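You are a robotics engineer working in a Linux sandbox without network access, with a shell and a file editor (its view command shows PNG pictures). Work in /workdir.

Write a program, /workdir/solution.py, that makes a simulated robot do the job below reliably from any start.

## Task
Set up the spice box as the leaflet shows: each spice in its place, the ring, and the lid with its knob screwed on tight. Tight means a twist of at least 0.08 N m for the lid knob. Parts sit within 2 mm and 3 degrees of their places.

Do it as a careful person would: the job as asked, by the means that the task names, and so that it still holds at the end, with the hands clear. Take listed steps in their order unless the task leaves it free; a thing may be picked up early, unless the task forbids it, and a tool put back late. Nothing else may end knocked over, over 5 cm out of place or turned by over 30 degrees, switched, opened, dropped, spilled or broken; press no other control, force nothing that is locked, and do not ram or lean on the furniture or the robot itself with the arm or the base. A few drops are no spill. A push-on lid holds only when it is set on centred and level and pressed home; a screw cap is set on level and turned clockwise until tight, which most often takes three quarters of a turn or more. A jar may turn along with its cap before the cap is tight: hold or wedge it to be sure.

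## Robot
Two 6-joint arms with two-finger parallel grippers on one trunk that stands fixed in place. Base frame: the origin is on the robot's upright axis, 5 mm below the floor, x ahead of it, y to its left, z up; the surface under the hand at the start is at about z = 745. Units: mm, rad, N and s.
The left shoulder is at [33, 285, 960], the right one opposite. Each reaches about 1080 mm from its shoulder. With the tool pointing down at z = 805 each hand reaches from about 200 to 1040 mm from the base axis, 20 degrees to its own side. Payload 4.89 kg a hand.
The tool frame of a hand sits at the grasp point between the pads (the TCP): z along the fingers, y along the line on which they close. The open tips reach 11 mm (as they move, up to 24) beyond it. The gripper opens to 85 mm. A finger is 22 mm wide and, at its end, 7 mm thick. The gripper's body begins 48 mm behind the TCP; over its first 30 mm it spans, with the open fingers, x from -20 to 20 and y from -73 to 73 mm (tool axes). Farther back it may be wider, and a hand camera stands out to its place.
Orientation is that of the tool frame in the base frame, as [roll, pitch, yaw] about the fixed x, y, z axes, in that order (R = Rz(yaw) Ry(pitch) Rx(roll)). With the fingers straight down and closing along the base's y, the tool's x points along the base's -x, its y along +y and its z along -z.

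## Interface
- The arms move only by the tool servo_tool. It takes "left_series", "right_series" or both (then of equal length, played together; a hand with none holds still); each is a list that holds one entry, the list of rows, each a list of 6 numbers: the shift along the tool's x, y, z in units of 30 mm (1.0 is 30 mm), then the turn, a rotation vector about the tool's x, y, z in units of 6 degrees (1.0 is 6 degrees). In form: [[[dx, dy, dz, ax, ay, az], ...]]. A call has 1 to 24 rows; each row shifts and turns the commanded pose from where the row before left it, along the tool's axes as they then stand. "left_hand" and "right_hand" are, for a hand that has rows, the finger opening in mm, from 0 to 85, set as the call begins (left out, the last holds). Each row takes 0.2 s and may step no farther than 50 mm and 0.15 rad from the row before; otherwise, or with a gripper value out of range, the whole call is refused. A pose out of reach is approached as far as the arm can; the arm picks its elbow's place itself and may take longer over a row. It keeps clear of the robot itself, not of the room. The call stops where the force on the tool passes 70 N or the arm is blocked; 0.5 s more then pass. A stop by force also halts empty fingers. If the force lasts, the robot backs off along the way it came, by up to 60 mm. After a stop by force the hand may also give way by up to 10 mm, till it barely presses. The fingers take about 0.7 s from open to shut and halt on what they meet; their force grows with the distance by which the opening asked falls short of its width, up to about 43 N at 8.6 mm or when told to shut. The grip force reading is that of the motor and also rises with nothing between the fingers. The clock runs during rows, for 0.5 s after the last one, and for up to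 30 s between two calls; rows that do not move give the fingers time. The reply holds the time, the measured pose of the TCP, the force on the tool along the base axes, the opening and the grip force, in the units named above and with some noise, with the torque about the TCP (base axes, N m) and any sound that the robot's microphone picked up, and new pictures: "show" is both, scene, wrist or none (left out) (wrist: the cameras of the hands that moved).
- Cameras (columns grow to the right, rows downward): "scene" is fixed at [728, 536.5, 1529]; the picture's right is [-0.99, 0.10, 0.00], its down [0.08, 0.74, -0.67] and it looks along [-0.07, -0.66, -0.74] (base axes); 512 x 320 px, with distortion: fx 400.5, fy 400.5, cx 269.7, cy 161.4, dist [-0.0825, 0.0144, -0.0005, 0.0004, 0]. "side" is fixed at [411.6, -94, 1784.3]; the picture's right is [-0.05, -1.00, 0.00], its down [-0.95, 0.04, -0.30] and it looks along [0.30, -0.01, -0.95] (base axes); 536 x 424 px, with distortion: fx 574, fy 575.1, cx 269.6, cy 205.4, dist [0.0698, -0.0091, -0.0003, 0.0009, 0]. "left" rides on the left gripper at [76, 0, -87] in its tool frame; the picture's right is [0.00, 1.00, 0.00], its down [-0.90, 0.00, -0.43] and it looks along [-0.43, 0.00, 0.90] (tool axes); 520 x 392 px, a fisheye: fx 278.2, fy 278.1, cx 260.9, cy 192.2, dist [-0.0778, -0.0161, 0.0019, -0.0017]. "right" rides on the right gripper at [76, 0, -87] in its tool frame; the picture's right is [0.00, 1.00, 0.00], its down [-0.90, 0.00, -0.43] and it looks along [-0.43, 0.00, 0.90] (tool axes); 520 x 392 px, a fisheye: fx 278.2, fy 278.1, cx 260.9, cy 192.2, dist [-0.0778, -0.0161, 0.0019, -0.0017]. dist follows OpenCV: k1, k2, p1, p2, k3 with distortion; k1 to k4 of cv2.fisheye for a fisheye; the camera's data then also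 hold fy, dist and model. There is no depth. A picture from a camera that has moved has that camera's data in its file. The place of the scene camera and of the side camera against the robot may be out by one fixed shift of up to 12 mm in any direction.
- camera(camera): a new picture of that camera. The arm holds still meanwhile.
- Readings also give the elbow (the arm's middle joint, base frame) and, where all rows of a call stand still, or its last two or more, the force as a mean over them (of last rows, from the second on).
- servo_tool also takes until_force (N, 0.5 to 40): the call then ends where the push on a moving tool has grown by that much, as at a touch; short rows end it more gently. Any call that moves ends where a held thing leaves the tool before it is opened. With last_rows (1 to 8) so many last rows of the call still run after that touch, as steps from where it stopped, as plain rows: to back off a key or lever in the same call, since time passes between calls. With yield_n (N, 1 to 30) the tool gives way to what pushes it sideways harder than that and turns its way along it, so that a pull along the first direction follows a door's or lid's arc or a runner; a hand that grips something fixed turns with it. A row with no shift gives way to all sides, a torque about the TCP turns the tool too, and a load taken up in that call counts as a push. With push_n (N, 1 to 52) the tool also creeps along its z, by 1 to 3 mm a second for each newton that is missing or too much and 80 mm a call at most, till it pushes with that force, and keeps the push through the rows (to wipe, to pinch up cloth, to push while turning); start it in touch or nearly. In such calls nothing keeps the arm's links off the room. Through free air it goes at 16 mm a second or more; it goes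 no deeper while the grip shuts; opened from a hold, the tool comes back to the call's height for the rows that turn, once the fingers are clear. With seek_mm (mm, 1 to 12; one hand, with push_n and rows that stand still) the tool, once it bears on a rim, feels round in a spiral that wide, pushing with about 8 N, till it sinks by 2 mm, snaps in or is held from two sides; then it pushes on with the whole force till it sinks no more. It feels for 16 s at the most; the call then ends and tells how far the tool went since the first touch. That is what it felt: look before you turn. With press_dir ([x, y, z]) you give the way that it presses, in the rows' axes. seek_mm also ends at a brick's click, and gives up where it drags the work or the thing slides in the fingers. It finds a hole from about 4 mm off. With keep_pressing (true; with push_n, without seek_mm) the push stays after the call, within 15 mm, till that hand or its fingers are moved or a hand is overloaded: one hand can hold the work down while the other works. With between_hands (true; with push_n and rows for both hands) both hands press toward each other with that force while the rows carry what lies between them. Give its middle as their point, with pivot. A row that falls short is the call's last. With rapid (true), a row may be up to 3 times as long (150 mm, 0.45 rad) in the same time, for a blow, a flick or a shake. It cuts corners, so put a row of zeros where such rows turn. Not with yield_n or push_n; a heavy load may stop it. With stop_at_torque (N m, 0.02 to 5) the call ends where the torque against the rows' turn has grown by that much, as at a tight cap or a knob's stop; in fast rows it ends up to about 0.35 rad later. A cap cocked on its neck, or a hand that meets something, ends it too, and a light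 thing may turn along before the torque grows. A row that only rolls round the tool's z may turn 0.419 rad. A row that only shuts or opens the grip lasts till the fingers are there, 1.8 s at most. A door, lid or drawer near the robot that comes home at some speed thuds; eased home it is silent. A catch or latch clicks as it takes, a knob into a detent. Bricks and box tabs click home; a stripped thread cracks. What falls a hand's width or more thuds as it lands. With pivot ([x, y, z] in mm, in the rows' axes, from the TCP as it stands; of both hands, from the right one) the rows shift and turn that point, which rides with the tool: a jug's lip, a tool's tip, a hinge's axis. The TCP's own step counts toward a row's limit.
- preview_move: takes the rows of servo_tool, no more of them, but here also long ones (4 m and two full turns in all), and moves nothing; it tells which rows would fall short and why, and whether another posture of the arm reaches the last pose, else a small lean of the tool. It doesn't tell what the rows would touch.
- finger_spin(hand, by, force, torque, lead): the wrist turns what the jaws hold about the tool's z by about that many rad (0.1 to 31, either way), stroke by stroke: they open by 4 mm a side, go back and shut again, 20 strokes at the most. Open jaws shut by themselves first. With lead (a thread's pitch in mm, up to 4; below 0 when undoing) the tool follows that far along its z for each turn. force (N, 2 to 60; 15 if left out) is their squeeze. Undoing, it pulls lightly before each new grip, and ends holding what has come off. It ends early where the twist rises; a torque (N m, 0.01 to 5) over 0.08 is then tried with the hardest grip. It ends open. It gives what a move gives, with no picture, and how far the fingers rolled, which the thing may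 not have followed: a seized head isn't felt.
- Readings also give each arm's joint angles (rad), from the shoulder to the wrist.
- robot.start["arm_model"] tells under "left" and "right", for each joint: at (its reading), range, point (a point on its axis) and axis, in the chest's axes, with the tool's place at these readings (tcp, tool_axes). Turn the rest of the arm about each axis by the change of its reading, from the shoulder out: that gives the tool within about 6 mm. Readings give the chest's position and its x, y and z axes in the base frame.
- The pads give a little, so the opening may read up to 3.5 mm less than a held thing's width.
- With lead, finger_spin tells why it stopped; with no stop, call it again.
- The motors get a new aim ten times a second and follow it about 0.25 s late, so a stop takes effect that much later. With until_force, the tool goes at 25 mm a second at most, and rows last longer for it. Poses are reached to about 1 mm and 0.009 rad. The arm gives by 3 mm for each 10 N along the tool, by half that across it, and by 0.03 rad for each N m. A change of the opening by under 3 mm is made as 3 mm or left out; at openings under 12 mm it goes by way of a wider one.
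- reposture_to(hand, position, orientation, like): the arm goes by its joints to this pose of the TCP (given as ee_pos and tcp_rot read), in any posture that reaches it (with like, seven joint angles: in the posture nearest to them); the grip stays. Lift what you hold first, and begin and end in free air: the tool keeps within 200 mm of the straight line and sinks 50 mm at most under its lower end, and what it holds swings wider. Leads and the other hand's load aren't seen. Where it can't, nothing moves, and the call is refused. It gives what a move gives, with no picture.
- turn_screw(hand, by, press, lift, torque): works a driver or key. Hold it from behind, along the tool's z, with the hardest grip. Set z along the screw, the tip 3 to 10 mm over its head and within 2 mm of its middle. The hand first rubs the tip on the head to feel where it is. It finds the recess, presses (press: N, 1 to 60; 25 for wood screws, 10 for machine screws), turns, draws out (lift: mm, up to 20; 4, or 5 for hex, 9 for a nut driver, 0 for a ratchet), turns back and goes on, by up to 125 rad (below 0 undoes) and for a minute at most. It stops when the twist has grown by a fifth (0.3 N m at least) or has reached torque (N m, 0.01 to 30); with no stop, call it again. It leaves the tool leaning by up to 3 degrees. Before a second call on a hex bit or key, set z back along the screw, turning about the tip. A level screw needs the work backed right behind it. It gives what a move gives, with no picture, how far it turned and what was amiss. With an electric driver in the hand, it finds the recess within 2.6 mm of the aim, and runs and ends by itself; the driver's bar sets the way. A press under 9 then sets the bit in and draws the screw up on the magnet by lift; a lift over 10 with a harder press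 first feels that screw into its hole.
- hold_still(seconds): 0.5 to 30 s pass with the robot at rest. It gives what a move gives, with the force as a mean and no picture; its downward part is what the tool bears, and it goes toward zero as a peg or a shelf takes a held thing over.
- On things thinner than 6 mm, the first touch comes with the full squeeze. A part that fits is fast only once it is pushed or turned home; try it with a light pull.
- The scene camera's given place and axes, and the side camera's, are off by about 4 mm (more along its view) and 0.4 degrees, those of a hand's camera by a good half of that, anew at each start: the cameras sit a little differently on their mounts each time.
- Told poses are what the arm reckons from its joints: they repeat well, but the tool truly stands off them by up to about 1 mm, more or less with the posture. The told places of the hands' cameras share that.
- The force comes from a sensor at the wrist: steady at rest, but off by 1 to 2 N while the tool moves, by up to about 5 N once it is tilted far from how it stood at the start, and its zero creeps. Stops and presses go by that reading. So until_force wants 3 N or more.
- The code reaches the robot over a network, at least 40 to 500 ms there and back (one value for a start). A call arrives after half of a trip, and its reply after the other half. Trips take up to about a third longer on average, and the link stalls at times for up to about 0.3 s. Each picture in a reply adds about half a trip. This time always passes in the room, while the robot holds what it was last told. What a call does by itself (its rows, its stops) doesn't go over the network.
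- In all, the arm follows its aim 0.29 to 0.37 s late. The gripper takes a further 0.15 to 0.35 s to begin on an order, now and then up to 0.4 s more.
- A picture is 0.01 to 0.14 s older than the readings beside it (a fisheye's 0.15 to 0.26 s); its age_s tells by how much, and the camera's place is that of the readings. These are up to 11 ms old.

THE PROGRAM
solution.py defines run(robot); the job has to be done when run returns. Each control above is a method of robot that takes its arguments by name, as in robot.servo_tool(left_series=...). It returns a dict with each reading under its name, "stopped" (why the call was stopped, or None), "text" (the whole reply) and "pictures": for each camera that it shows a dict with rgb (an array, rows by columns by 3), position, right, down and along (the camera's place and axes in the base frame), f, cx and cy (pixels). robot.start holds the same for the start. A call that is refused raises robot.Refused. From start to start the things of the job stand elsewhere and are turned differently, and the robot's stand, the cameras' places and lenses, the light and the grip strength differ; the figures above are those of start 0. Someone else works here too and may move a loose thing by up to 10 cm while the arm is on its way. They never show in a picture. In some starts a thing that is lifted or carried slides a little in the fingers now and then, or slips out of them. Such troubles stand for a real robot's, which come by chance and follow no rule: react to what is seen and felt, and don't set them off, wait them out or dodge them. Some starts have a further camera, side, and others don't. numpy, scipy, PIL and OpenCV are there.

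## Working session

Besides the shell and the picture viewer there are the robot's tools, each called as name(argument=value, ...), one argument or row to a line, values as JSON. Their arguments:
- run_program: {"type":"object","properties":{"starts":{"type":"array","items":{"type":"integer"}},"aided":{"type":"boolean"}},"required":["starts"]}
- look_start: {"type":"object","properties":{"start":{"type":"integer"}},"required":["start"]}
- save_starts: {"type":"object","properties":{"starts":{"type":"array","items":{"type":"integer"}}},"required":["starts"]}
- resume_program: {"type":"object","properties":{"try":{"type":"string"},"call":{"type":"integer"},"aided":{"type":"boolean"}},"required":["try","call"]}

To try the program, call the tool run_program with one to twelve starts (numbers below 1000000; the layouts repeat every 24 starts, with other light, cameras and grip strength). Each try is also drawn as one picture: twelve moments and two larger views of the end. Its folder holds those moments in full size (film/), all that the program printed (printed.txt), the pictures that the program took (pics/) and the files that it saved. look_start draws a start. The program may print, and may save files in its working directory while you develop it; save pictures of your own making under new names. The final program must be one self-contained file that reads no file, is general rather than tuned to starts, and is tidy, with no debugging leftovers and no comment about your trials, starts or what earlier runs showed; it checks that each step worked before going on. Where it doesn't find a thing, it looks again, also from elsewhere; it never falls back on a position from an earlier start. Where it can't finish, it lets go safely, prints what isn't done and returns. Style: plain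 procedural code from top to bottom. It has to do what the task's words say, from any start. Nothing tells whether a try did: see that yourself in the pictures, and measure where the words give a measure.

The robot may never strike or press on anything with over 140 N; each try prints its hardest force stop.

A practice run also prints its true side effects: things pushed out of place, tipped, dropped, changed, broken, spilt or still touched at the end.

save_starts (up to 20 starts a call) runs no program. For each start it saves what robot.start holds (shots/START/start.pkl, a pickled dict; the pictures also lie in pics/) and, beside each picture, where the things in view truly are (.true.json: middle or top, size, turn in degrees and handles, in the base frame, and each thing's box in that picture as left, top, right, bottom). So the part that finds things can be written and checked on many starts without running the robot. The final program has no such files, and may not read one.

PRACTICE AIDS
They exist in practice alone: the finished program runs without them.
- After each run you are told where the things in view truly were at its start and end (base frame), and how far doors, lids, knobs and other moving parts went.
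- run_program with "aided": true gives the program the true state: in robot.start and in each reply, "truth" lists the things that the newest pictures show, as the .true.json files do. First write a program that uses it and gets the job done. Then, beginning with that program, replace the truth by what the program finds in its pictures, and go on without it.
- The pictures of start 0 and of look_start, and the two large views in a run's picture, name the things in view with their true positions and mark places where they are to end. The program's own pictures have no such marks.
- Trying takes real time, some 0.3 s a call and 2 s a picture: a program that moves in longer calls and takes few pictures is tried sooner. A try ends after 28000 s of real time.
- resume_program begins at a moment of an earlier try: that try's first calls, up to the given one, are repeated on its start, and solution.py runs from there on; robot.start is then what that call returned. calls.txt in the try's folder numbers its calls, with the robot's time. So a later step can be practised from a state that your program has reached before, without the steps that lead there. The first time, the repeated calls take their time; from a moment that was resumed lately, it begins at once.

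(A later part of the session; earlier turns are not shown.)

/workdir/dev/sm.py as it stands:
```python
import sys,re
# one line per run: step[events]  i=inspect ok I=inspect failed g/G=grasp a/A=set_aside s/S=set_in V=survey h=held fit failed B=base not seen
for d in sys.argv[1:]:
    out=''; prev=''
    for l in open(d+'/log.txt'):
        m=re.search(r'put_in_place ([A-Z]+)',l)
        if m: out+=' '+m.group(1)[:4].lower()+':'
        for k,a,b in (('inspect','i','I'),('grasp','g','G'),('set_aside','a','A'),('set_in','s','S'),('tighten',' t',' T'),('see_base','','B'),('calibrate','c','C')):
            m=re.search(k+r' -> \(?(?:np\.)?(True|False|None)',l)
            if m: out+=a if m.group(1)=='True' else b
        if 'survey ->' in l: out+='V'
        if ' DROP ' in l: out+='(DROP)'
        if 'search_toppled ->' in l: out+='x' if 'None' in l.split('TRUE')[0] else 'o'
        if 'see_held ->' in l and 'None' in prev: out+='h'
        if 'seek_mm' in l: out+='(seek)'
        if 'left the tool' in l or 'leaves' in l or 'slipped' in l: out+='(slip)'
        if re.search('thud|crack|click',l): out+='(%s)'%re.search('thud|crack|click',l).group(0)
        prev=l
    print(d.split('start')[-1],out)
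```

run_program(
  starts=[34,51,54,52],
  aided=true,
)

```text
start 34: the program ran to its end; ended at 1142 s after 520 calls; force stops 0; side effects: none; picture: runs/014_start34/film.png
truly, at the start (base frame, mm): spice tin middle [678.0, -89.0, 776.0], turned -90.0 degrees; salt cup middle [847.0, 135.0, 769.0], turned 90.0 degrees; turmeric cup middle [846.0, -35.0, 769.0], turned 90.0 degrees; mustard cup middle [844.0, -290.0, 769.0], turned 90.0 degrees; chilli cup middle [848.0, 220.0, 769.0], turned 90.0 degrees; coriander cup middle [878.0, -418.0, 769.0], turned 109.0 degrees; cardamom cup middle [847.0, 50.0, 769.0], turned 90.0 degrees; clove cup middle [830.0, -177.0, 769.0], turned -173.0 degrees; sealing ring middle [657.0, 188.0, 756.0], turned 37.0 degrees; glazed lid middle [676.0, -354.0, 767.0], turned 89.0 degrees; lid knob middle [824.0, -107.0, 764.0], turned -80.0 degrees; napkin middle [781.0, 399.0, 766.0], its own corners [[904.0, 357.0, 741.0], [782.0, 387.0, 741.0], [715.0, 344.0, 741.0], [808.0, 501.0, 743.0]], 20% lying open; spice board middle [730.0, -89.0, 745.0], turned -90.0 degrees; pump cover middle [571.0, 616.0, 753.0], turned 90.0 degrees
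truly, at the end (base frame, mm): spice tin middle [678.0, -89.0, 776.0], turned -90.0 degrees; salt cup middle [678.0, -89.0, 773.0], turned -126.0 degrees; turmeric cup middle [813.0, -56.0, 777.0], turned 167.0 degrees; mustard cup middle [711.0, -33.0, 773.0], turned 150.0 degrees; chilli cup middle [647.0, -34.0, 773.0], turned 39.0 degrees; coriander cup middle [742.0, -90.0, 773.0], turned 109.0 degrees; cardamom cup middle [808.0, 10.0, 769.0], turned 131.0 degrees; clove cup middle [710.0, -145.0, 773.0], turned 87.0 degrees; sealing ring middle [657.0, 188.0, 756.0], turned 37.0 degrees; glazed lid middle [676.0, -354.0, 767.0], turned 89.0 degrees; lid knob middle [825.0, -110.0, 764.0], turned -79.0 degrees; pump cover middle [571.0, 616.0, 753.0], turned 90.0 degrees; bearing ring middle [656.0, 615.0, 745.0], turned 90.0 degrees; napkin middle [781.0, 399.0, 766.0], its own corners [[904.0, 357.0, 741.0], [782.0, 387.0, 741.0], [715.0, 344.0, 741.0], [808.0, 501.0, 743.0]], 20% lying open
Not done: salt, mustard, cardamom, coriander, ring, lid, knob

start 51: the program ran to its end; ended at 1543 s after 668 calls; force stops 1, the hardest at 79 N; side effects: none; picture: runs/014_start51/film.png
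truly, at the start (base frame, mm): spice tin middle [660.0, -141.0, 773.0], turned -97.0 degrees; salt cup middle [854.0, 62.0, 766.0], turned 83.0 degrees; turmeric cup middle [833.0, -107.0, 766.0], turned 83.0 degrees; mustard cup middle [801.0, -360.0, 766.0], turned 83.0 degrees; chilli cup middle [925.0, 148.0, 763.0], turned 175.0 degrees; coriander cup middle [791.0, -444.0, 766.0], turned 83.0 degrees; cardamom cup middle [843.0, -22.0, 766.0], turned 83.0 degrees; clove cup middle [788.0, -268.0, 766.0], turned -4.0 degrees; sealing ring middle [662.0, 131.0, 753.0], turned 1.0 degrees; glazed lid middle [631.0, -379.0, 763.0], turned 83.0 degrees; lid knob middle [811.0, -203.0, 760.0], turned -100.0 degrees; spice board middle [712.0, -147.0, 742.0], turned -97.0 degrees; napkin middle [818.0, 332.0, 762.0], its own corners [[936.0, 276.0, 737.0], [818.0, 320.0, 737.0], [747.0, 285.0, 737.0], [857.0, 430.0, 739.0]], 20% lying open
truly, at the end (base frame, mm): spice tin middle [660.0, -141.0, 773.0], turned -97.0 degrees; salt cup middle [660.0, -140.0, 770.0], turned 63.0 degrees; turmeric cup middle [724.0, -148.0, 770.0], turned 103.0 degrees; mustard cup middle [699.0, -90.0, 770.0], turned 143.0 degrees; chilli cup middle [635.0, -82.0, 770.0], turned 68.0 degrees; coriander cup middle [595.0, -131.0, 777.0], turned 94.0 degrees; cardamom cup middle [622.0, -192.0, 770.0], turned 142.0 degrees; clove cup middle [685.0, -200.0, 770.0], turned -84.0 degrees; sealing ring middle [662.0, 131.0, 753.0], turned 1.0 degrees; glazed lid middle [631.0, -379.0, 763.0], turned 83.0 degrees; lid knob middle [811.0, -203.0, 760.0], turned -100.0 degrees; pump cover middle [635.0, 572.0, 750.0], turned 83.0 degrees; bearing ring middle [719.0, 562.0, 742.0],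 turned 83.0 degrees
Not done: coriander, ring, lid, knob

start 54: the program ran to its end; ended at 1264 s after 528 calls; force stops 0; side effects: none; picture: runs/014_start54/film.png
truly, at the start (base frame, mm): spice tin middle [664.0, -138.0, 774.0], turned -96.0 degrees; salt cup middle [829.0, 67.0, 767.0], turned 159.0 degrees; turmeric cup middle [830.0, -112.0, 767.0], turned -155.0 degrees; mustard cup middle [809.0, -355.0, 767.0], turned 84.0 degrees; chilli cup middle [897.0, 167.0, 767.0], turned -111.0 degrees; coriander cup middle [831.0, -473.0, 767.0], turned 176.0 degrees; cardamom cup middle [845.0, -17.0, 767.0], turned 84.0 degrees; clove cup middle [818.0, -270.0, 767.0], turned 84.0 degrees; sealing ring middle [646.0, 99.0, 754.0], turned 82.0 degrees; glazed lid middle [620.0, -448.0, 765.0], turned -84.0 degrees; lid knob middle [796.0, -202.0, 762.0], turned 19.0 degrees; spice board middle [716.0, -144.0, 743.0], turned -96.0 degrees; napkin middle [814.0, 337.0, 764.0], its own corners [[932.0, 283.0, 739.0], [813.0, 325.0, 739.0], [743.0, 289.0, 739.0], [851.0, 436.0, 741.0]], 20% lying open
truly, at the end (base frame, mm): spice tin middle [664.0, -138.0, 774.0], turned -96.0 degrees; salt cup middle [665.0, -138.0, 771.0], turned 66.0 degrees; turmeric cup middle [799.0, 5.0, 767.0], turned -51.0 degrees; mustard cup middle [701.0, -86.0, 771.0], turned 144.0 degrees; chilli cup middle [637.0, -80.0, 771.0], turned 141.0 degrees; coriander cup middle [612.0, -133.0, 782.0], turned 90.0 degrees; cardamom cup middle [627.0, -190.0, 771.0], turned 141.0 degrees; clove cup middle [690.0, -197.0, 771.0], turned 24.0 degrees; sealing ring middle [646.0, 99.0, 754.0], turned 82.0 degrees; glazed lid middle [620.0, -448.0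, 765.0], turned -84.0 degrees; lid knob middle [796.0, -202.0, 762.0], turned 19.0 degrees; pump impeller middle [541.0, 583.0, 754.0], turned 104.0 degrees; pump cover middle [626.0, 574.0, 751.0], turned 84.0 degrees; bearing ring middle [710.0, 565.0, 743.0], turned 84.0 degrees
Not done: mustard, turmeric, coriander, ring, lid, knob

start 52: the program ran to its end; ended at 1447 s after 612 calls; force stops 0; side effects: sump cover was pushed out of place; picture: runs/014_start52/film.png
truly, at the start (base frame, mm): spice tin middle [681.0, -170.0, 784.0], turned -81.0 degrees; salt cup middle [809.0, 79.0, 777.0], turned 99.0 degrees; turmeric cup middle [813.0, -90.0, 777.0], turned 19.0 degrees; mustard cup middle [878.0, -341.0, 777.0], turned 99.0 degrees; chilli cup middle [854.0, 174.0, 775.0], turned -10.0 degrees; coriander cup middle [937.0, -448.0, 777.0], turned 167.0 degrees; cardamom cup middle [800.0, -15.0, 777.0], turned 96.0 degrees; clove cup middle [864.0, -257.0, 777.0], turned 99.0 degrees; sealing ring middle [619.0, 80.0, 764.0], turned 89.0 degrees; glazed lid middle [718.0, -445.0, 774.0], turned 170.0 degrees; lid knob middle [826.0, -185.0, 771.0], turned 123.0 degrees; napkin middle [704.0, 334.0, 773.0], its own corners [[832.0, 312.0, 749.0], [707.0, 323.0, 749.0], [648.0, 270.0, 749.0], [715.0, 439.0, 751.0]], 20% lying open; spice board middle [732.0, -162.0, 753.0], turned -81.0 degrees; knurled nut middle [626.0, 540.0, 757.0], turned 99.0 degrees; bearing ring middle [547.0, 528.0, 753.0], turned 99.0 degrees; spice box leaflet middle [990.0, -120.0, 881.0], turned -81.0 degrees
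truly, at the end (base frame, mm): spice tin middle [680.0, -170.0, 784.0], turned -81.0 degrees; salt cup middle [681.0, -170.0, 781.0], turned -41.0 degrees; turmeric cup middle [791.0, -132.0, 784.0], turned -75.0 degrees; mustard cup middle [703.0, -110.0, 781.0], turned 113.0 degrees; chilli cup middle [639.0, -121.0, 781.0], turned -177.0 degrees; coriander cup middle [615.0, -180.0, 788.0], turned -72.0 degrees; cardamom cup middle [658.0, -230.0, 781.0], turned 134.0 degrees; clove cup middle [721.0, -221.0, 781.0], turned 39.0 degrees; sealing ring middle [619.0, 80.0, 764.0], turned 89.0 degrees; glazed lid middle [718.0, -445.0, 774.0], turned 170.0 degrees; lid knob middle [798.0, -175.0, 773.0], turned -174.0 degrees; pump impeller middle [379.0, 502.0, 764.0], turned 119.0 degrees; bearing ring middle [547.0, 528.0, 753.0], turned 99.0 degrees; knurled nut middle [626.0, 540.0, 757.0], turned 99.0 degrees; napkin middle [704.0, 334.0, 773.0], its own corners [[832.0, 312.0, 749.0], [707.0, 323.0, 749.0], [648.0, 270.0, 749.0], [715.0, 439.0, 751.0]], 20% lying open; spray arm middle [348.0, 700.0, 756.0], turned -81.0 degrees
Not done: coriander, ring, lid, knob
```

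```bash
cd /workdir; ls runs | tail -5; python dev/sm.py runs/014_*; grep -h " DROP " runs/014_*/log.txt | sed 's/  */ /g' | cut -c1-100
```

```text
013_start54
014_start34
014_start51
014_start52
014_start54
34 cV salt:cigaig(DROP)oVxIoVooigaighsi chil:igaigsi must:igsi turm:ig(DROP)Vigsi clov:igsi card:igaiGViGViGViGViGViGViGViGViGViGViGV
51 cV salt:cigaiGVigaig(DROP)oVooighaooighhaooighhhaxIVigaigsi chil:igaigsi must:igsi turm:ig(slip)(DROP)Vigsi clov:igsi card:ig(DROP)Vigsi salt:iGxVi must:i cori:ig(DROP)xVxIxVxIxVxIoVxIoVoxIoVxIoVoxIoVxIxVxIxVxIxVxIoV
52 cV salt:ig(DROP)oVooighaig(slip)SVigsi chil:cigaigsi must:ig(slip)SoVooigaigsi turm:ig(DROP)Vig(slip)SVigsi clov:igsi card:ig(DROP)Vigsi cori:iGVigaig(DROP)oVxIoVxIoVoxIoVxIxVxIoVxIoVxIoVxIoVooigha
54 cV salt:ig(DROP)oVooigaigsi chil:cigaigsi must:igsi turm:ig(DROP)Vigsi clov:igsi card:ig(DROP)Vigsi salt:xIxVi must:i cori:oxIoVooighaoxIVigaig(DROP)oVooiGoVxIoVxIoVxIoVxIoVxIoVxIoV
 138.3 c68 DROP salt TRUE [712.0, -35.0, 780.0] top 813.0 tilt 90 yaw 109.0
 464.6 c200 DROP turmeric TRUE [813.0, -55.0, 777.0] top 813.0 tilt 89 yaw 172.0
 201.8 c107 DROP salt TRUE [698.0, -93.0, 777.0] top 809.0 tilt 87 yaw -27.0
 626.7 c305 DROP turmeric TRUE [834.0, -101.0, 766.0] top 785.0 tilt 0 yaw 83.0
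 739.5 c366 DROP cardamom TRUE [683.0, -121.0, 808.0] top 827.0 tilt 0 yaw 82.0
 890.6 c440 DROP coriander TRUE [595.0, -131.0, 777.0] top 811.0 tilt 90 yaw 94.0
 76.6 c42 DROP salt TRUE [737.0, -170.0, 792.0] top 829.0 tilt 71 yaw -8.0
 500.9 c235 DROP turmeric TRUE [793.0, -139.0, 784.0] top 812.0 tilt 90 yaw 105.0
 662.2 c320 DROP cardamom TRUE [675.0, -163.0, 819.0] top 838.0 tilt 0 yaw 74.0
 834.2 c404 DROP coriander TRUE [615.0, -180.0, 788.0] top 817.0 tilt 90 yaw -72.0
 77.3 c42 DROP salt TRUE [714.0, -120.0, 786.0] top 822.0 tilt 90 yaw 108.0
 347.4 c168 DROP turmeric TRUE [781.0, -143.0, 774.0] top 811.0 tilt 89 yaw -92.0
 463.4 c229 DROP cardamom TRUE [686.0, -122.0, 809.0] top 828.0 tilt 0 yaw 81.0
 790.8 c376 DROP coriander TRUE [612.0, -133.0, 782.0] top 819.0 tilt 108 yaw 90.0
```

```bash
cd /workdir; for r in 51 52 54; do awk '/DROP coriander/{f=1} f' runs/014_start$r/log.txt | grep -E "DROP|search_toppled|pic|^ +coriander" | sed 's/  */ /g' | awk '/pic/{if(!p)printf "pic%s ",$4; p=1; next} {p=0; print}' | cut -c1-125 | head -12; echo; done; grep -h -B2 -A1 "STOP" runs/014_start51/log.txt | grep -B2 -A1 "STOP" | grep -v -E "changed by as much|left the tool" | grep -B2 -A1 STOP | sed 's/  */ /g' | cut -c1-260
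```

```text
 890.6 c440 DROP coriander TRUE [595.0, -131.0, 777.0] top 811.0 tilt 90 yaw 94.0
pic145  907.7 c454 search_toppled -> None 0.00 TRUE [595.0, -131.0, 777.0] top 811.0 tilt 90 yaw 94.0
 coriander [884.9 -273.9 799.4 | 11.5 -4.9 0.0] TRUE [595.0, -131.0, 777.0] top 811.0 tilt 90 yaw 94.0
pic152  942.5 c458 search_toppled -> None 0.00 TRUE [595.0, -131.0, 777.0] top 811.0 tilt 90 yaw 94.0
pic154  960.9 c472 search_toppled -> None 0.00 TRUE [595.0, -131.0, 777.0] top 811.0 tilt 90 yaw 94.0
 coriander [888.5 -279.6 800.9 | 26.8 12.1 0.0] TRUE [595.0, -131.0, 777.0] top 811.0 tilt 90 yaw 94.0
pic161  991.8 c476 search_toppled -> None 0.00 TRUE [595.0, -131.0, 777.0] top 811.0 tilt 90 yaw 94.0
pic163 1010.9 c490 search_toppled -> None 0.00 TRUE [595.0, -131.0, 777.0] top 811.0 tilt 90 yaw 94.0
 coriander [887.7 -264.5 796.7 | -15.8 -2.5 0.0] TRUE [595.0, -131.0, 777.0] top 811.0 tilt 90 yaw 94.0
pic170 1045.8 c494 search_toppled -> None 0.00 TRUE [595.0, -131.0, 777.0] top 811.0 tilt 90 yaw 94.0
pic172 1064.3 c508 search_toppled -> [876.2 -255.5 794.5 | -51.6 -36.4 0.0] 0.42 TRUE [595.0, -131.0, 777.0] top 811.0 tilt 9
 coriander [876.2 -255.5 794.5 | -51.6 -36.4 0.0] TRUE [595.0, -131.0, 777.0] top 811.0 tilt 90 yaw 94.0

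 834.2 c404 DROP coriander TRUE [615.0, -180.0, 788.0] top 817.0 tilt 90 yaw -72.0
pic136  852.2 c418 search_toppled -> [948.0 115.4 845.5 | 11.8 -47.4 0.0] 0.47 TRUE [615.0, -180.0, 788.0] top 817.0 tilt 90 
 coriander [948.0 115.4 845.5 | 11.8 -47.4 0.0] TRUE [615.0, -180.0, 788.0] top 817.0 tilt 90 yaw -72.0
pic143  890.9 c423 search_toppled -> None 0.00 TRUE [615.0, -180.0, 788.0] top 817.0 tilt 90 yaw -72.0
pic145  915.0 c438 search_toppled -> [1005.2 138.3 800.9 | 56.0 -31.5 0.0] 0.42 TRUE [615.0, -180.0, 788.0] top 817.0 tilt 90
 coriander [1005.2 138.3 800.9 | 56.0 -31.5 0.0] TRUE [615.0, -180.0, 788.0] top 817.0 tilt 90 yaw -72.0
pic152  954.0 c443 search_toppled -> None 0.00 TRUE [615.0, -180.0, 788.0] top 817.0 tilt 90 yaw -72.0
pic154  977.9 c458 search_toppled -> [858.8 41.5 829.7 | -27.3 -49.0 0.0] 0.43 TRUE [615.0, -180.0, 788.0] top 817.0 tilt 90 
 coriander [858.8 41.5 829.7 | -27.3 -49.0 0.0] TRUE [615.0, -180.0, 788.0] top 817.0 tilt 90 yaw -72.0
pic161 1016.3 c463 search_toppled -> [897.6 52.4 802.2 | -59.9 132.3 0.0] 0.49 TRUE [615.0, -180.0, 788.0] top 817.0 tilt 90 
pic163 1023.3 c467 search_toppled -> None 0.00 TRUE [615.0, -180.0, 788.0] top 817.0 tilt 90 yaw -72.0
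pic165 1048.8 c482 search_toppled -> [609.1 -168.9 787.2 | -29.1 -23.2 0.0] 0.41 TRUE [615.0, -180.0, 788.0] top 817.0 tilt 9

 790.8 c376 DROP coriander TRUE [612.0, -133.0, 782.0] top 819.0 tilt 108 yaw 90.0
pic135  809.4 c390 search_toppled -> [630.4 -133.6 788.1 | 2.7 70.6 -0.0] 0.42 TRUE [612.0, -133.0, 782.0] top 819.0 tilt 108
 coriander [630.4 -133.6 788.1 | 2.7 70.6 -0.0] TRUE [612.0, -133.0, 782.0] top 819.0 tilt 108 yaw 90.0
pic142  847.8 c395 search_toppled -> [630.9 -133.6 785.6 | 3.0 71.5 -0.0] 0.41 TRUE [612.0, -133.0, 782.0] top 819.0 tilt 108
pic144  856.3 c399 search_toppled -> [630.7 -134.8 787.8 | 5.9 69.4 -0.0] 0.49 TRUE [612.0, -133.0, 782.0] top 819.0 tilt 108
pic146  893.4 c419 search_toppled -> [472.1 -641.6 792.0 | -43.2 12.3 0.0] 0.44 TRUE [612.0, -133.0, 782.0] top 819.0 tilt 10
 coriander [472.1 -641.6 792.0 | -43.2 12.3 0.0] TRUE [612.0, -133.0, 782.0] top 819.0 tilt 108 yaw 90.0
pic153  927.2 c423 search_toppled -> None 0.00 TRUE [612.0, -133.0, 782.0] top 819.0 tilt 108 yaw 90.0
pic155  949.0 c437 search_toppled -> [406.1 -661.5 778.3 | -33.0 21.7 0.0] 0.44 TRUE [612.0, -133.0, 782.0] top 819.0 tilt 10
 coriander [406.1 -661.5 778.3 | -33.0 21.7 0.0] TRUE [612.0, -133.0, 782.0] top 819.0 tilt 108 yaw 90.0
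pic162  984.3 c441 search_toppled -> None 0.00 TRUE [612.0, -133.0, 782.0] top 819.0 tilt 108 yaw 90.0
pic164 1006.4 c455 search_toppled -> [532.6 -736.4 776.1 | -34.3 23.6 0.0] 0.47 TRUE [612.0, -133.0, 782.0] top 819.0 tilt 10

1144.0 c530 pic 189 right [ 869.2 -256.9 896.8]
1144.0 c530 search_toppled -> [868.9 -265.0 817.6 | -19.6 -25.5 0.0] 0.41 TRUE [595.0, -131.0, 777.0] top 811.0 tilt 90 yaw 94.0
1144.0 c531 servo r {'right_hand': 85.0} [ 957.5 -340. 915.7] yaw 48 F [-2.1, 3.4, 4.7] T [-0.1, 0.05, 0.02] op 84.4 0.1 STOP stopped in row 8 (right hand): the force on the tool passed its limit at 79 N (the reading ['stops so far: 1, the hardest at 79 N']
1148.2 c532 pic 190 right [ 957.5 -340. 915.7]
```

```bash
cd /workdir && wc -l dev/main.py && sed -n 1,480p dev/main.py
```

```text
942 dev/main.py
"""Sets up the spice box: the cups in their seats, then the ring, the lid and the knob, screwed tight.

Lengths are in mm. The pose of a part is six numbers: the middle of its top, its lean as a
rotation vector about x and y, and its turn about the vertical.
"""
from itertools import product

import cv2
import numpy as np
from scipy.ndimage import gaussian_filter1d
from scipy.optimize import least_squares, linear_sum_assignment
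from scipy.spatial.transform import Rotation

UP = np.array([0.0, 0.0, 1.0])
DOWN = np.diag([-1.0, 1.0, -1.0])
LEVEL = (0.0, 0.0)
STILL = [0.0] * 6
SIDE = {'left': 1, 'right': -1}

# The leaflet's steps. A seat's angle is counted from the far side of the tin toward the robot's left.
SEATS = {'salt': None, 'chilli': 120, 'mustard': 60, 'turmeric': 0, 'clove': -60, 'cardamom': -120, 'coriander': 180}
STEPS = [*SEATS, 'ring', 'lid', 'knob']
SEAT_RADIUS = 64.0

# Log colours of the spices against their common mean: brightness, red over green, blue over green.
SPICE_COLOURS = np.array([[0.75, -0.21, 0.34], [-0.14, 0.71, 0.20], [-0.59, -0.13, 0.36], [0.14, 0.06, -0.81],
                          [-0.33, 0.13, 0.11], [0.03, -0.48, -0.22], [0.15, -0.08, 0.01]])
COLOUR_SPREAD = np.array([0.15, 0.08, 0.22])

# Shape (outer, inner, height) and likely lean of each kind of part. Grip: width, depth of the fingertips
# under the top, distance from the middle, openings for the approach and for letting go.
# Place: the part it goes on, how far over that part's top, and how much higher it may be let go.
PARTS = {
    'tin': dict(outer=98.0, inner=95.5, height=52.0, lean=0.004),
    'cup': dict(outer=26.0, inner=0.0, height=38.0, lean=0.12, width=52.0, depth=17.0, aside=0.0,
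                openings=(72, 66, 60), release=58, base='tin', rise=-10.0, early=7.5),
    'ring': dict(outer=98.0, inner=89.5, height=12.0, lean=0.03, width=8.5, depth=9.0, aside=93.7,
                 openings=(24, 18), release=18, base='tin', rise=5.0, early=9.5),
    'lid': dict(outer=101.5, inner=0.0, height=19.0, lean=0.03, width=6.0, depth=-3.5, aside=0.0,
                openings=(24,), release=24, base='ring', rise=3.0, early=5.0),
    'knob': dict(outer=16.0, inner=0.0, height=27.0, lean=0.0, width=31.5, depth=18.0, aside=0.0,
                 openings=(54, 44), release=44, base='lid', rise=31.7, early=4.0),
}
PAD = 7.0  # from the fingertips back to where they pinch
CARRY_HEIGHT = 125.0  # of the TCP over the board
TIGHT = 0.16  # N m, twice what is asked, to be clear of the sensor's noise

# Where a point of an outline shows: all round, on the near or the far side as seen from over the top,
# where its wall faces the camera, or where its wall is seen edge-on.
ALL, NEAR, FAR, WALL, FLANK = 0, 1, -1, 2, 3

# Colour weights under which the inside of an edge is the brighter side.
STEEL = np.array([-0.2, 0.2, 1.0])
TEAL = np.array([-1.0, 0.6, 0.4])
BLACK = np.array([-1.0, 0.0, 0.6])
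LIT = np.array([0.5, 0.5, 0.5])

S = {}


# ---- Geometry ----

def turn(vector):
    return Rotation.from_rotvec(vector).as_matrix()


def spoke(angle):
    return np.array([np.cos(angle), np.sin(angle), 0.0])


def tilt(pose):
    return turn([pose[3], pose[4], 0.0])


def toppled(pose):
    return np.hypot(pose[3], pose[4]) > 0.55


def attitudes(poses):
    zero = np.zeros(len(poses))
    return turn(np.c_[poses[:, 3:5], zero]) @ turn(np.c_[zero, zero, poses[:, 5]])


def folded(angle):
    """The direction of a line, within a quarter turn of zero."""
    return (angle + np.pi / 2) % np.pi - np.pi / 2


def swing(start, end):
    """The rotation vector of the shortest turn from one unit vector to another."""
    axis = np.cross(start, end)
    return axis * np.arctan2(np.linalg.norm(axis), np.dot(start, end)) / (np.linalg.norm(axis) + 1e-12)


def circle(radius, height, count, tint=LIT, side=ALL, centre=(0.0, 0.0)):
    """Outline points: place, outward direction, where they show, and tint."""
    a = (np.arange(count) + 0.5) * 2 * np.pi / count
    out = np.c_[np.cos(a), np.sin(a), 0 * a]
    return np.c_[radius * out + [*centre, height], out, np.full(count, side), np.tile(tint, (count, 1))].astype(np.float32)


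# Sparse outlines for finding upright and toppled parts, and dense ones for measuring.
SKETCH = {
    'tin': np.vstack([circle(97, 0, 40), circle(96, -48.5, 16, side=FAR)]),
    'cup': np.vstack([circle(25.2, 0, 24), circle(25.6, -37.5, 12, side=NEAR)]),
    'ring': np.vstack([circle(97.8, 0, 28), circle(89.5, 0, 28)]),
    'lid': np.vstack([circle(101.6, 0, 28), circle(81.5, 0, 28), circle(12, 2, 8)]),
    'knob': np.vstack([circle(16, -4, 20, side=FAR), circle(15.7, -13, 20, side=NEAR)]),
}
TOPPLED = {
    'cup': np.vstack([circle(26, z, 20, side=WALL) for z in (0, -38)]
                     + [circle(26, z, 16, side=FLANK) for z in (-6, -15, -23, -32)]),
    'knob': np.vstack([circle(14.5, -2, 20, side=FAR), circle(15.7, -13, 10, side=NEAR), circle(9, -27, 12, side=NEAR)]
                      + [circle(r, z, 16, side=FLANK) for r, z in ((16, -7), (16, -11), (9, -20), (9, -24))]),
}
OUTLINE = {
    'tin': np.vstack([circle(98.1, 0, 120, STEEL), circle(95.7, 0, 120, -STEEL)]),
    'cup': np.vstack([circle(26.2, 0, 60, STEEL), circle(24.0, 0, 60, -STEEL)]),
    'ring': np.vstack([circle(97.8, 0, 100, TEAL, FAR), circle(89.5, 0, 100, -TEAL, NEAR),
                       circle(97.8, 0, 100, LIT, NEAR), circle(89.5, 0, 100, -LIT, FAR)]),
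    'lid': np.vstack([circle(101.6, 0, 100, STEEL), circle(81.5, 0, 100, -STEEL), circle(12.1, 2, 32, STEEL)]),
    'knob': np.vstack([circle(16.2, -4, 60, BLACK, FAR), circle(15.9, -13, 60, BLACK, NEAR)]),
}


def kind_of(name):
    return 'cup' if name in SEATS else name


def seat_offset(name):
    return np.zeros(3) if SEATS.get(name) is None else SEAT_RADIUS * spoke(np.radians(SEATS[name]))


def place_of(name):
    """The pose that a part is to end in."""
    part = PARTS[kind_of(name)]
    base = S['things'][part['base']]
    return np.r_[base[:3] + attitudes(base[None])[0] @ (seat_offset(name) + part['rise'] * UP), base[3:]]


def on_board(x, y, z=0.0):
    """A point given from where the tin first stood on the board: x toward the leaflet, y to the left."""
    return S['board'][0] + turn(S['board'][1] * UP) @ [x, y, z]


def tip_reach(opening):
    """How far the fingertips stand out beyond the TCP."""
    return np.sqrt(57.5 ** 2 - (opening / 2 - 5.7) ** 2) - 33


def bearing(hand, point):
    return np.arctan2(point[1] - 420 * SIDE[hand], point[0] - 60)


def reachable(hand, tcp, tool):
    wrist = tcp - 242 * tool[:, 2] - [60, 420 * SIDE[hand], 960]
    out = np.sqrt(max(wrist[0] ** 2 + wrist[1] ** 2 - 134 ** 2, 1.0))
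    lean = np.arctan2(tool[:, 2] @ spoke(np.arctan2(wrist[1], wrist[0])), -tool[2, 2])
    return np.hypot(out - 100 * np.cos(lean), wrist[2] - 100 * np.sin(lean)) < 797


def gripper_points(tcp, tool, opening):
    """The corners of the fingers, their links, the camera and the wrist."""
    t, y = tip_reach(opening), opening / 2
    corners = [(11, y, t), (0, y, t), (11, y + 8, t), (8, y + 13, t - 2), (0, y + 13, t - 2), (8, y + 15, t - 25),
               (20, y + 18, t - 38), (14, y + 38, t - 44)]
    points = [(a * x, b * y, z) for x, y, z in corners for a in (1, -1) for b in (1, -1)]
    points += [(x, y, z) for x, z in ((60, -62), (100, -70)) for y in (-25, 0, 25)]
    points += [(x, y, z) for x in (-45, 45) for y in (-45, 45) for z in (-130, -290)]
    return tcp + np.array(points) @ tool.T


def leaflet_gap(points):
    """How far each point keeps from the leaflet, which leans on its stand behind the board."""
    x, y, z = ((points - S['board'][0]) @ turn(S['board'][1] * UP)).T
    return np.max([0.89 * (217 + 0.5 * z - x), np.abs(y) - 210, z - 270], axis=0)


def clearance(points, name, middle):
    """How far the points keep from the leaflet and all parts but the named one, whose middle is given."""
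    gap = leaflet_gap(points).min()
    for other, pose in S['things'].items():
        if other != name:
            part = PARTS[kind_of(other)]
            r = np.hypot(*(points[:, :2] - pose[:2]).T)
            inside = np.hypot(*(middle[:2] - pose[:2])) < part['inner']
            beside = part['inner'] - r if inside else r - part['outer']
            gap = min(gap, np.maximum(beside, points[:, 2] - pose[2]).min())
    return gap


def vacant(poses, name):
    """Those places for a small part that the leaflet and the other cups leave free."""
    free = leaflet_gap(poses[:, :3]) > 5
    for cup in set(SEATS) & set(S['things']) - {name}:
        free &= np.linalg.norm(poses[:, :3] - S['things'][cup][:3] + 19 * UP, axis=1) > 33
    return poses[free]


# ---- Pictures ----

def pixels(view, q):
    """Picture coordinates of points that are given in the camera's axes."""
    r = np.hypot(q[..., 0], q[..., 1]) + 1e-6
    t = np.minimum(np.arctan2(r, q[..., 2]), 1.4)
    t2, k = t * t, view['dist']
    s = t * (1 + t2 * (k[0] + t2 * (k[1] + t2 * (k[2] + t2 * k[3])))) / r
    return view['f'] * s * q[..., 0] + view['cx'], view['fy'] * s * q[..., 1] + view['cy']


def project(view, points):
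    return pixels(view, (points - view['position']) @ view['axes'])


def sample(image, u, v):
    flat = np.zeros((2, -(-u.size // 1024) * 1024), np.float32)
    flat[0, :u.size], flat[1, :u.size] = u.ravel(), v.ravel()
    out = cv2.remap(image, flat[0].reshape(-1, 1024), flat[1].reshape(-1, 1024), cv2.INTER_LINEAR)
    return out.reshape(flat.shape[1], -1)[:u.size].reshape(*u.shape, -1)


def blank(view, points):
    """Marks what lies behind a body as not in free view."""
    hull = cv2.convexHull(np.stack(project(view, points), -1).round().astype(np.int32))
    cv2.fillConvexPoly(view['free'], hull, 0)
    view['edges'].clear()


def blank_part(view, kind, pose):
    part = PARTS[kind]
    radii = (part['outer'], 81.5 if kind == 'lid' else part['inner'])
    rings = np.array([circle(r, z, 24)[:, :3] for r in radii for z in (0, -part['height'])]) @ tilt(pose).T + pose[:3]
    for k in range(24):
        blank(view, rings[:, [k - 1, k]].reshape(-1, 3))


def remounted(view, mount):
    """The view with the camera shifted and turned on its mount, in the tool's axes."""
    return dict(view, position=view['position'] + view['tool'] @ mount[:3], axes=turn(view['tool'] @ mount[3:]) @ view['axes'])


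def make_view(picture, tcp, tool, opening, mount):
    """A hand camera's picture with its lens, its place and a mask of what the gripper hides."""
    u, _, v = np.linalg.svd(np.array([picture['right'], picture['down'], picture['along']], float).T)
    view = {key: float(picture[key]) for key in ('f', 'fy', 'cx', 'cy')}
    view.update(dist=[float(k) for k in picture['dist']], rgb=np.asarray(picture['rgb'], np.float32),
                position=np.array(picture['position'], float), axes=u @ v, tool=tool, edges={})
    view = remounted(view, mount)
    rows, columns = np.indices(view['rgb'].shape[:2])
    view['free'] = (np.hypot(columns - view['cx'], rows - view['cy']) < 0.93 * view['f']).astype(np.uint8)
    t, y = tip_reach(opening), opening / 2
    blocks = [(11, [(y - 1, t), (y + 8, t), (y + 8, t - 38), (y - 1, t - 38)]),
              (8, [(y + 6, t - 1), (y + 13, t - 2), (y + 16, t - 38), (y + 6, t - 38)]),
              (20, [(y + 1, t - 49), (y + 8, t - 38), (y + 18, t - 38), (y + 20, t - 48), (20, -90), (6, -90)]),
              (14, [(y + 12, t - 38), (y + 38, t - 44), (y + 40, t - 54), (y / 4 + 62, -85), (20, -90)]),
              (20, [(0, -48), (22, -48), (40, -80), (0, -80)])]
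    for half, profile in blocks:
        corners = np.array(profile, float)
        corners = np.vstack([corners + (np.roll(corners, -1, 0) - corners) * k / 4 for k in range(4)])
        for side in (1, -1):
            blank(view, tcp + np.array([[x, side * a, b] for x in (-half, half) for a, b in corners]) @ tool.T)
    return view


def edge_field(view, blur):
    """For each pixel the direction of its edge as a doubled angle, scaled by local contrast, and the mask."""
    if blur not in view['edges']:
        free = cv2.erode(view['free'], np.ones((7, 7), np.uint8), borderValue=0).astype(np.float32)
        image = cv2.GaussianBlur(np.log(view['rgb'] + 25), (0, 0), 0.7)
        grey = image.mean(2, keepdims=True)
        image = np.dstack([grey, cv2.GaussianBlur(image - grey, (0, 0), 0.8)])
        gx, gy = cv2.Scharr(image, -1, 1, 0) / 32, cv2.Scharr(image, -1, 0, 1) / 32
        size = np.sqrt((gx * gx + gy * gy).sum(2)) + 1e-6
        scale = free / (size * (cv2.GaussianBlur(size, (0, 0), 4) + 0.006))
        field = np.dstack([(gx * gx - gy * gy).sum(2) * scale, 2 * (gx * gy).sum(2) * scale])
        grain = cv2.GaussianBlur(field, (0, 0), 8)
        view['edges'][blur] = np.dstack([cv2.GaussianBlur(field, (0, 0), blur) - grain, free])
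    return view['edges'][blur]


def draw(view, outline, poses):
    """The pixels and outward normals of an outline at each pose, and which points face the camera."""
    same = np.ptp(poses[:, 3:], axis=0).max() == 0
    basis = (attitudes(poses[:1] if same else poses).transpose(0, 2, 1) @ view['axes']).astype(np.float32)
    origin = ((poses[:, None, :3] - view['position']) @ view['axes']).astype(np.float32)
    side = outline[:, 6]
    along = np.where(side[:, None] == FLANK, np.float32(UP), outline[:, [4, 3, 5]] * np.float32([-1, 1, 0]))
    q = outline[:, :3] @ basis + origin
    u, v = pixels(view, q)
    u2, v2 = pixels(view, q + 0.2 * along @ basis)
    length = np.hypot(u2 - u, v2 - v) + 1e-9
    distance = np.linalg.norm(origin, axis=2)
    steep = -(origin * basis[:, None, 2]).sum(2) / distance
    away = (q * (outline[:, 3:6] @ basis)).sum(2) / distance
    facing = np.select([side == FLANK, side == WALL], [away ** 2 < 0.038 * (1 - steep ** 2), away < 0], away * steep * side <= 0)
    return u, v, (v - v2) / length, (u2 - u) / length, facing & ((steep > 0.42) | (FLANK in side))


def support(views, outline, poses, blur=1.2):
    """For each pose, how well edges run along the outline: about 0.5 for a true one and under 0.2 by chance."""
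    total, shown = np.zeros(len(poses)), np.zeros(len(poses))
    for view in views:
        u, v, nu, nv, facing = draw(view, outline, poses)
        field = sample(edge_field(view, blur), u, v)
        seen = facing & (field[..., 2] > 0.99)
        total += (np.tanh(field[..., 0] * (nu * nu - nv * nv) + field[..., 1] * 2 * nu * nv) * seen).sum(1)
        shown += seen.sum(1)
    return total / (shown + np.select([outline[:, 6] == ALL, outline[:, 6] == FLANK], [0.5, 0.06], 0.25).sum())


def grid(centre, span, step, heights, lean=(0.0, 0.0)):
    xs, ys = (c + np.arange(-s, s + 0.1, step) for c, s in zip(centre, span))
    return np.stack(np.meshgrid(xs, ys, heights, lean[0], lean[1], 0.0), -1).reshape(-1, 6)


def peaks(views, outline, poses, blur, count, apart):
    """The best supported poses that lie apart from each other."""
    score = np.zeros(len(poses))
    for i in range(0, len(poses), 4000):
        score[i:i + 4000] = support(views, outline, poses[i:i + 4000], blur)
    found = []
    while len(found) < count and score.max(initial=0) > 0:
        found.append(poses[score.argmax()])
        score[np.hypot(*(poses[:, :2] - found[-1][:2]).T) < apart] = 0
    return found


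def climb(views, outline, pose, spread):
    """Seeks the best supported pose near the given one by ever closer random samples."""
    rng = np.random.default_rng(0)
    best, cover = np.array(pose, float)[None], np.diag(np.square(spread))
    for blur in (2.5, 2.5, 2.5, 1.2, 1.2, 1.2, 1.2, 1.2):
        poses = np.vstack([best, rng.multivariate_normal(best[:3].mean(0), cover, 300)])
        remoteness = np.square((poses - pose) / np.maximum(spread, 1e-4)).sum(1)
        best = poses[np.argsort(0.004 * remoteness - support(views, outline, poses, blur))[:20]]
        cover = 0.15 * cover + np.cov(best.T)
    return best[0]


def trace(view, outline, pose, window):
    """Finds the edge next to each point of an outline; gives the points, edge pixels, normals and weights."""
    u, v, nu, nv, facing = (a[0][:, None] for a in draw(view, outline, pose[None]))
    offsets = np.arange(-2 * window - 2, 2 * window + 2.01, 0.1)
    profile = sum(sample(view['rgb'], u + nu * offsets - nv * k, v + nv * offsets + nu * k) for k in range(-2, 3))
    level = (profile * outline[:, None, 7:10]).sum(2) / (profile.mean((1, 2))[:, None] + 100)
    fall = -10 * gaussian_filter1d(level, 6, axis=1, order=1, mode='nearest')
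    peak = (fall > np.roll(fall, 1, 1)) & (fall >= np.roll(fall, -1, 1)) & (np.abs(offsets) <= 2 * window)
    worth = peak * fall / (np.abs(fall) + 0.05) * np.exp(-0.5 * (offsets / window) ** 2)
    shift = offsets[worth.argmax(1)][:, None]
    free = sample(view['free'], u + nu * (shift + [-3, 0, 3]), v + nv * (shift + [-3, 0, 3]))[..., 0].all(1)
    good = (worth.max(1) > 0.1) & free & facing[:, 0]
    return outline[good, :3], np.c_[u + nu * shift, v + nv * shift][good], np.c_[nu, nv][good], np.sqrt(worth.max(1)[good])


def misfit(view, marks, pose):
    points, spots, normals, weights = marks
    drawn = np.stack(project(view, pose[:3] + points @ attitudes(pose[None])[0].T), -1)
    return ((drawn - spots) * normals).sum(1) * weights


def fit(views, kind, guess, shift=4.0, lean=None, least=0.21):
    """The pose of a part near a guess, fitted to its edges, or None unless every view bears it out."""
    lean = PARTS[kind]['lean'] if lean is None else lean
    spread = np.array([shift, shift, shift, lean, lean, 0.0])
    start, x = climb(views, SKETCH[kind], guess, spread), np.zeros(6)
    for window in (2.5, 1.5, 1.5):
        marks = [trace(view, OUTLINE[kind], start + x * spread, window) for view in views]
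        x = least_squares(lambda x: np.concatenate([misfit(v, m, start + x * spread) for v, m in zip(views, marks)] + [x]),
                          x, loss='cauchy', f_scale=window / 3, max_nfev=12).x
    pose = start + x * spread
    return pose if min(support([view], SKETCH[kind], pose[None])[0] for view in views) > least else None


def search(views, kind, grids, count=1):
    """The likeliest poses of parts of one kind from grids of poses, best first."""
    outline, part = SKETCH[kind], PARTS[kind]
    poses = [pose for poses in grids for pose in peaks(views, outline, poses, 2.5, count + 5, 25)]
    poses = peaks(views, outline, np.array(poses), 2.5, 2 * count + 4, 12) if poses else []
    poses = [climb(views, outline, pose, [3, 3, 4, part['lean'], part['lean'], 0]) for pose in poses]
    return peaks(views, outline, np.array(poses), 1.2, count, 1.5 * part['outer']) if poses else []


def search_toppled(views, name, middles):
    """The pose of a toppled cup or knob from a grid of places for its middle, or None; and its support."""
    kind = kind_of(name)
    outline, height = TOPPLED[kind], PARTS[kind]['height']
    middles = vacant(middles, name)
    poses = []
    for lean in (0.8, 1.2, 1.57) if kind == 'cup' else (1.1, 1.57, 2.1, 2.9):
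        for heading in np.arange(0, 6.2, 0.45):
            lying = np.r_[height / 2 * turn(lean * spoke(heading))[:, 2], lean * spoke(heading)]
            poses += peaks(views, outline, middles + lying, 2.5, 3, 25)
    poses = sorted(poses, key=lambda pose: -support(views, outline, pose[None], 2.5)[0])[:20]
    poses = [pose for pose in (climb(views, outline, pose, [4, 4, 5, 0.2, 0.2, 0]) for pose in poses) if toppled(pose)]
    scores = [support(views, outline, pose[None])[0] for pose in poses]
    if max(scores, default=0) < 0.4:
        return None, 0.0
    pose = poses[np.argmax(scores)]
    axis = tilt(pose)[:, 2]
    ends = np.array([[*pose[:3], *swing(UP, axis)], [*(pose[:3] - height * axis), *swing(UP, -axis)]])
    # A cup's open end shows the far side of its rim and the edge of its filling.
    mouth = np.vstack([circle(24, 0, 24, side=FAR), circle(24, -10, 12, side=FAR)])
    return ends[support(views, mouth, ends).argmax() if kind == 'cup' else 0], max(scores)


def tin_turn(views, tin, before, widest):
    """How the tin is turned, from the rings of its empty seats and the rims of the cups in the others."""
    outline = []
    for name in SEATS:
        edges = [(25.2, -10)] if name in S['done'] else [(26, -47.7), (30, -47)]
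        outline += [circle(r, z, 32, centre=seat_offset(name)[:2]) for r, z in edges]
    for span, step in ((widest, 1.5), (2, 0.1)):
        change = np.arange(-span, span + 0.01, step)
        poses = np.tile(tin, (len(change), 1))
        poses[:, 5] = before + np.radians(change)
        before = poses[np.argmax(support(views, np.vstack(outline), poses, 2.0) - 0.0003 * np.abs(change)), 5]
    return before


def spice_colour(views, pose):
    """The log colour of what fills a cup, from the views that look into it."""
    disc = np.vstack([circle(r, -5, 12)[:, :3] for r in (4, 9, 14)]) @ tilt(pose).T + pose[:3]
    colours, weights = [], []
    for view in views:
        u, v = project(view, disc)
        ray = view['position'] - pose[:3]
        steep = ray @ tilt(pose)[:, 2] / np.linalg.norm(ray)
        colours.append(np.log(np.median(sample(view['rgb'], u, v), axis=0) + 8))
        weights.append(1e-6 + sample(view['free'], u, v).all() * max(steep - 0.45, 0) ** 2)
    r, g, b = np.average(colours, axis=0, weights=weights)
    return [(r + g + b) / 3, r - g, b - g]


def name_cups(views, poses):
    """Matches cups to spices by colour, allowing for the camera's own cast."""
    colours = np.array([spice_colour(views, pose) for pose in poses])
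    score = support(views, SKETCH['cup'], np.array(poses))
    cast = colours[:len(SEATS)].mean(0)
    for _ in range(3):
        cost = np.square((colours[:, None] - cast - SPICE_COLOURS) / COLOUR_SPREAD).sum(2)
        cups, spices = linear_sum_assignment(cost - 40 * score[:, None])
        cast = (colours[cups] - SPICE_COLOURS[spices]).mean(0)
    return {STEPS[spice]: poses[cup] for cup, spice in zip(cups, spices)}


# ---- Moving ----

def measured(hand):
    reading = S['reading']
    return np.array(reading[hand + '_ee_pos'], float), Rotation.from_euler('xyz', reading[hand + '_tcp_rot']).as_matrix()


def servo(hand, rows, opening=None, **options):
    """Plays any number of rows; gives the reason if they were stopped or refused."""
    if opening is not None:
        options[hand + '_hand'] = float(opening)
    for i in range(0, len(rows), 24):
        try:
            S['reading'] = S['robot'].servo_tool(**{hand + '_series': [rows[i:i + 24]]}, **options)
        except S['robot'].Refused as refusal:
            return f'refused: {refusal}'
        if S['reading']['stopped']:
            break
    return S['reading']['stopped']


def move(hand, legs, opening=None, rest=0, **options):
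    """Goes along straight legs, each a TCP, an attitude and a step length; gives the reason if it was stopped."""
    tcp, tool = S['aim'].pop(hand, None) or measured(hand)
    rows = []
    for goal, attitude, step in legs:
        spin = Rotation.from_matrix(tool.T @ attitude).as_rotvec()
        count = int(np.ceil(max(np.linalg.norm(goal - tcp) / step, np.linalg.norm(spin) / 0.145, 0.01)))
        for k in range(count):
            shift = (tool @ turn(spin * k / count)).T @ (goal - tcp) / count
            rows.append([*map(float, shift / 30), *map(float, np.degrees(spin / count) / 6)])
        tcp, tool = goal, attitude
    stopped = servo(hand, rows + [STILL] * rest, opening, **options)
    reached, attitude = measured(hand)
    if not stopped and np.linalg.norm(reached - tcp) < 3:
```

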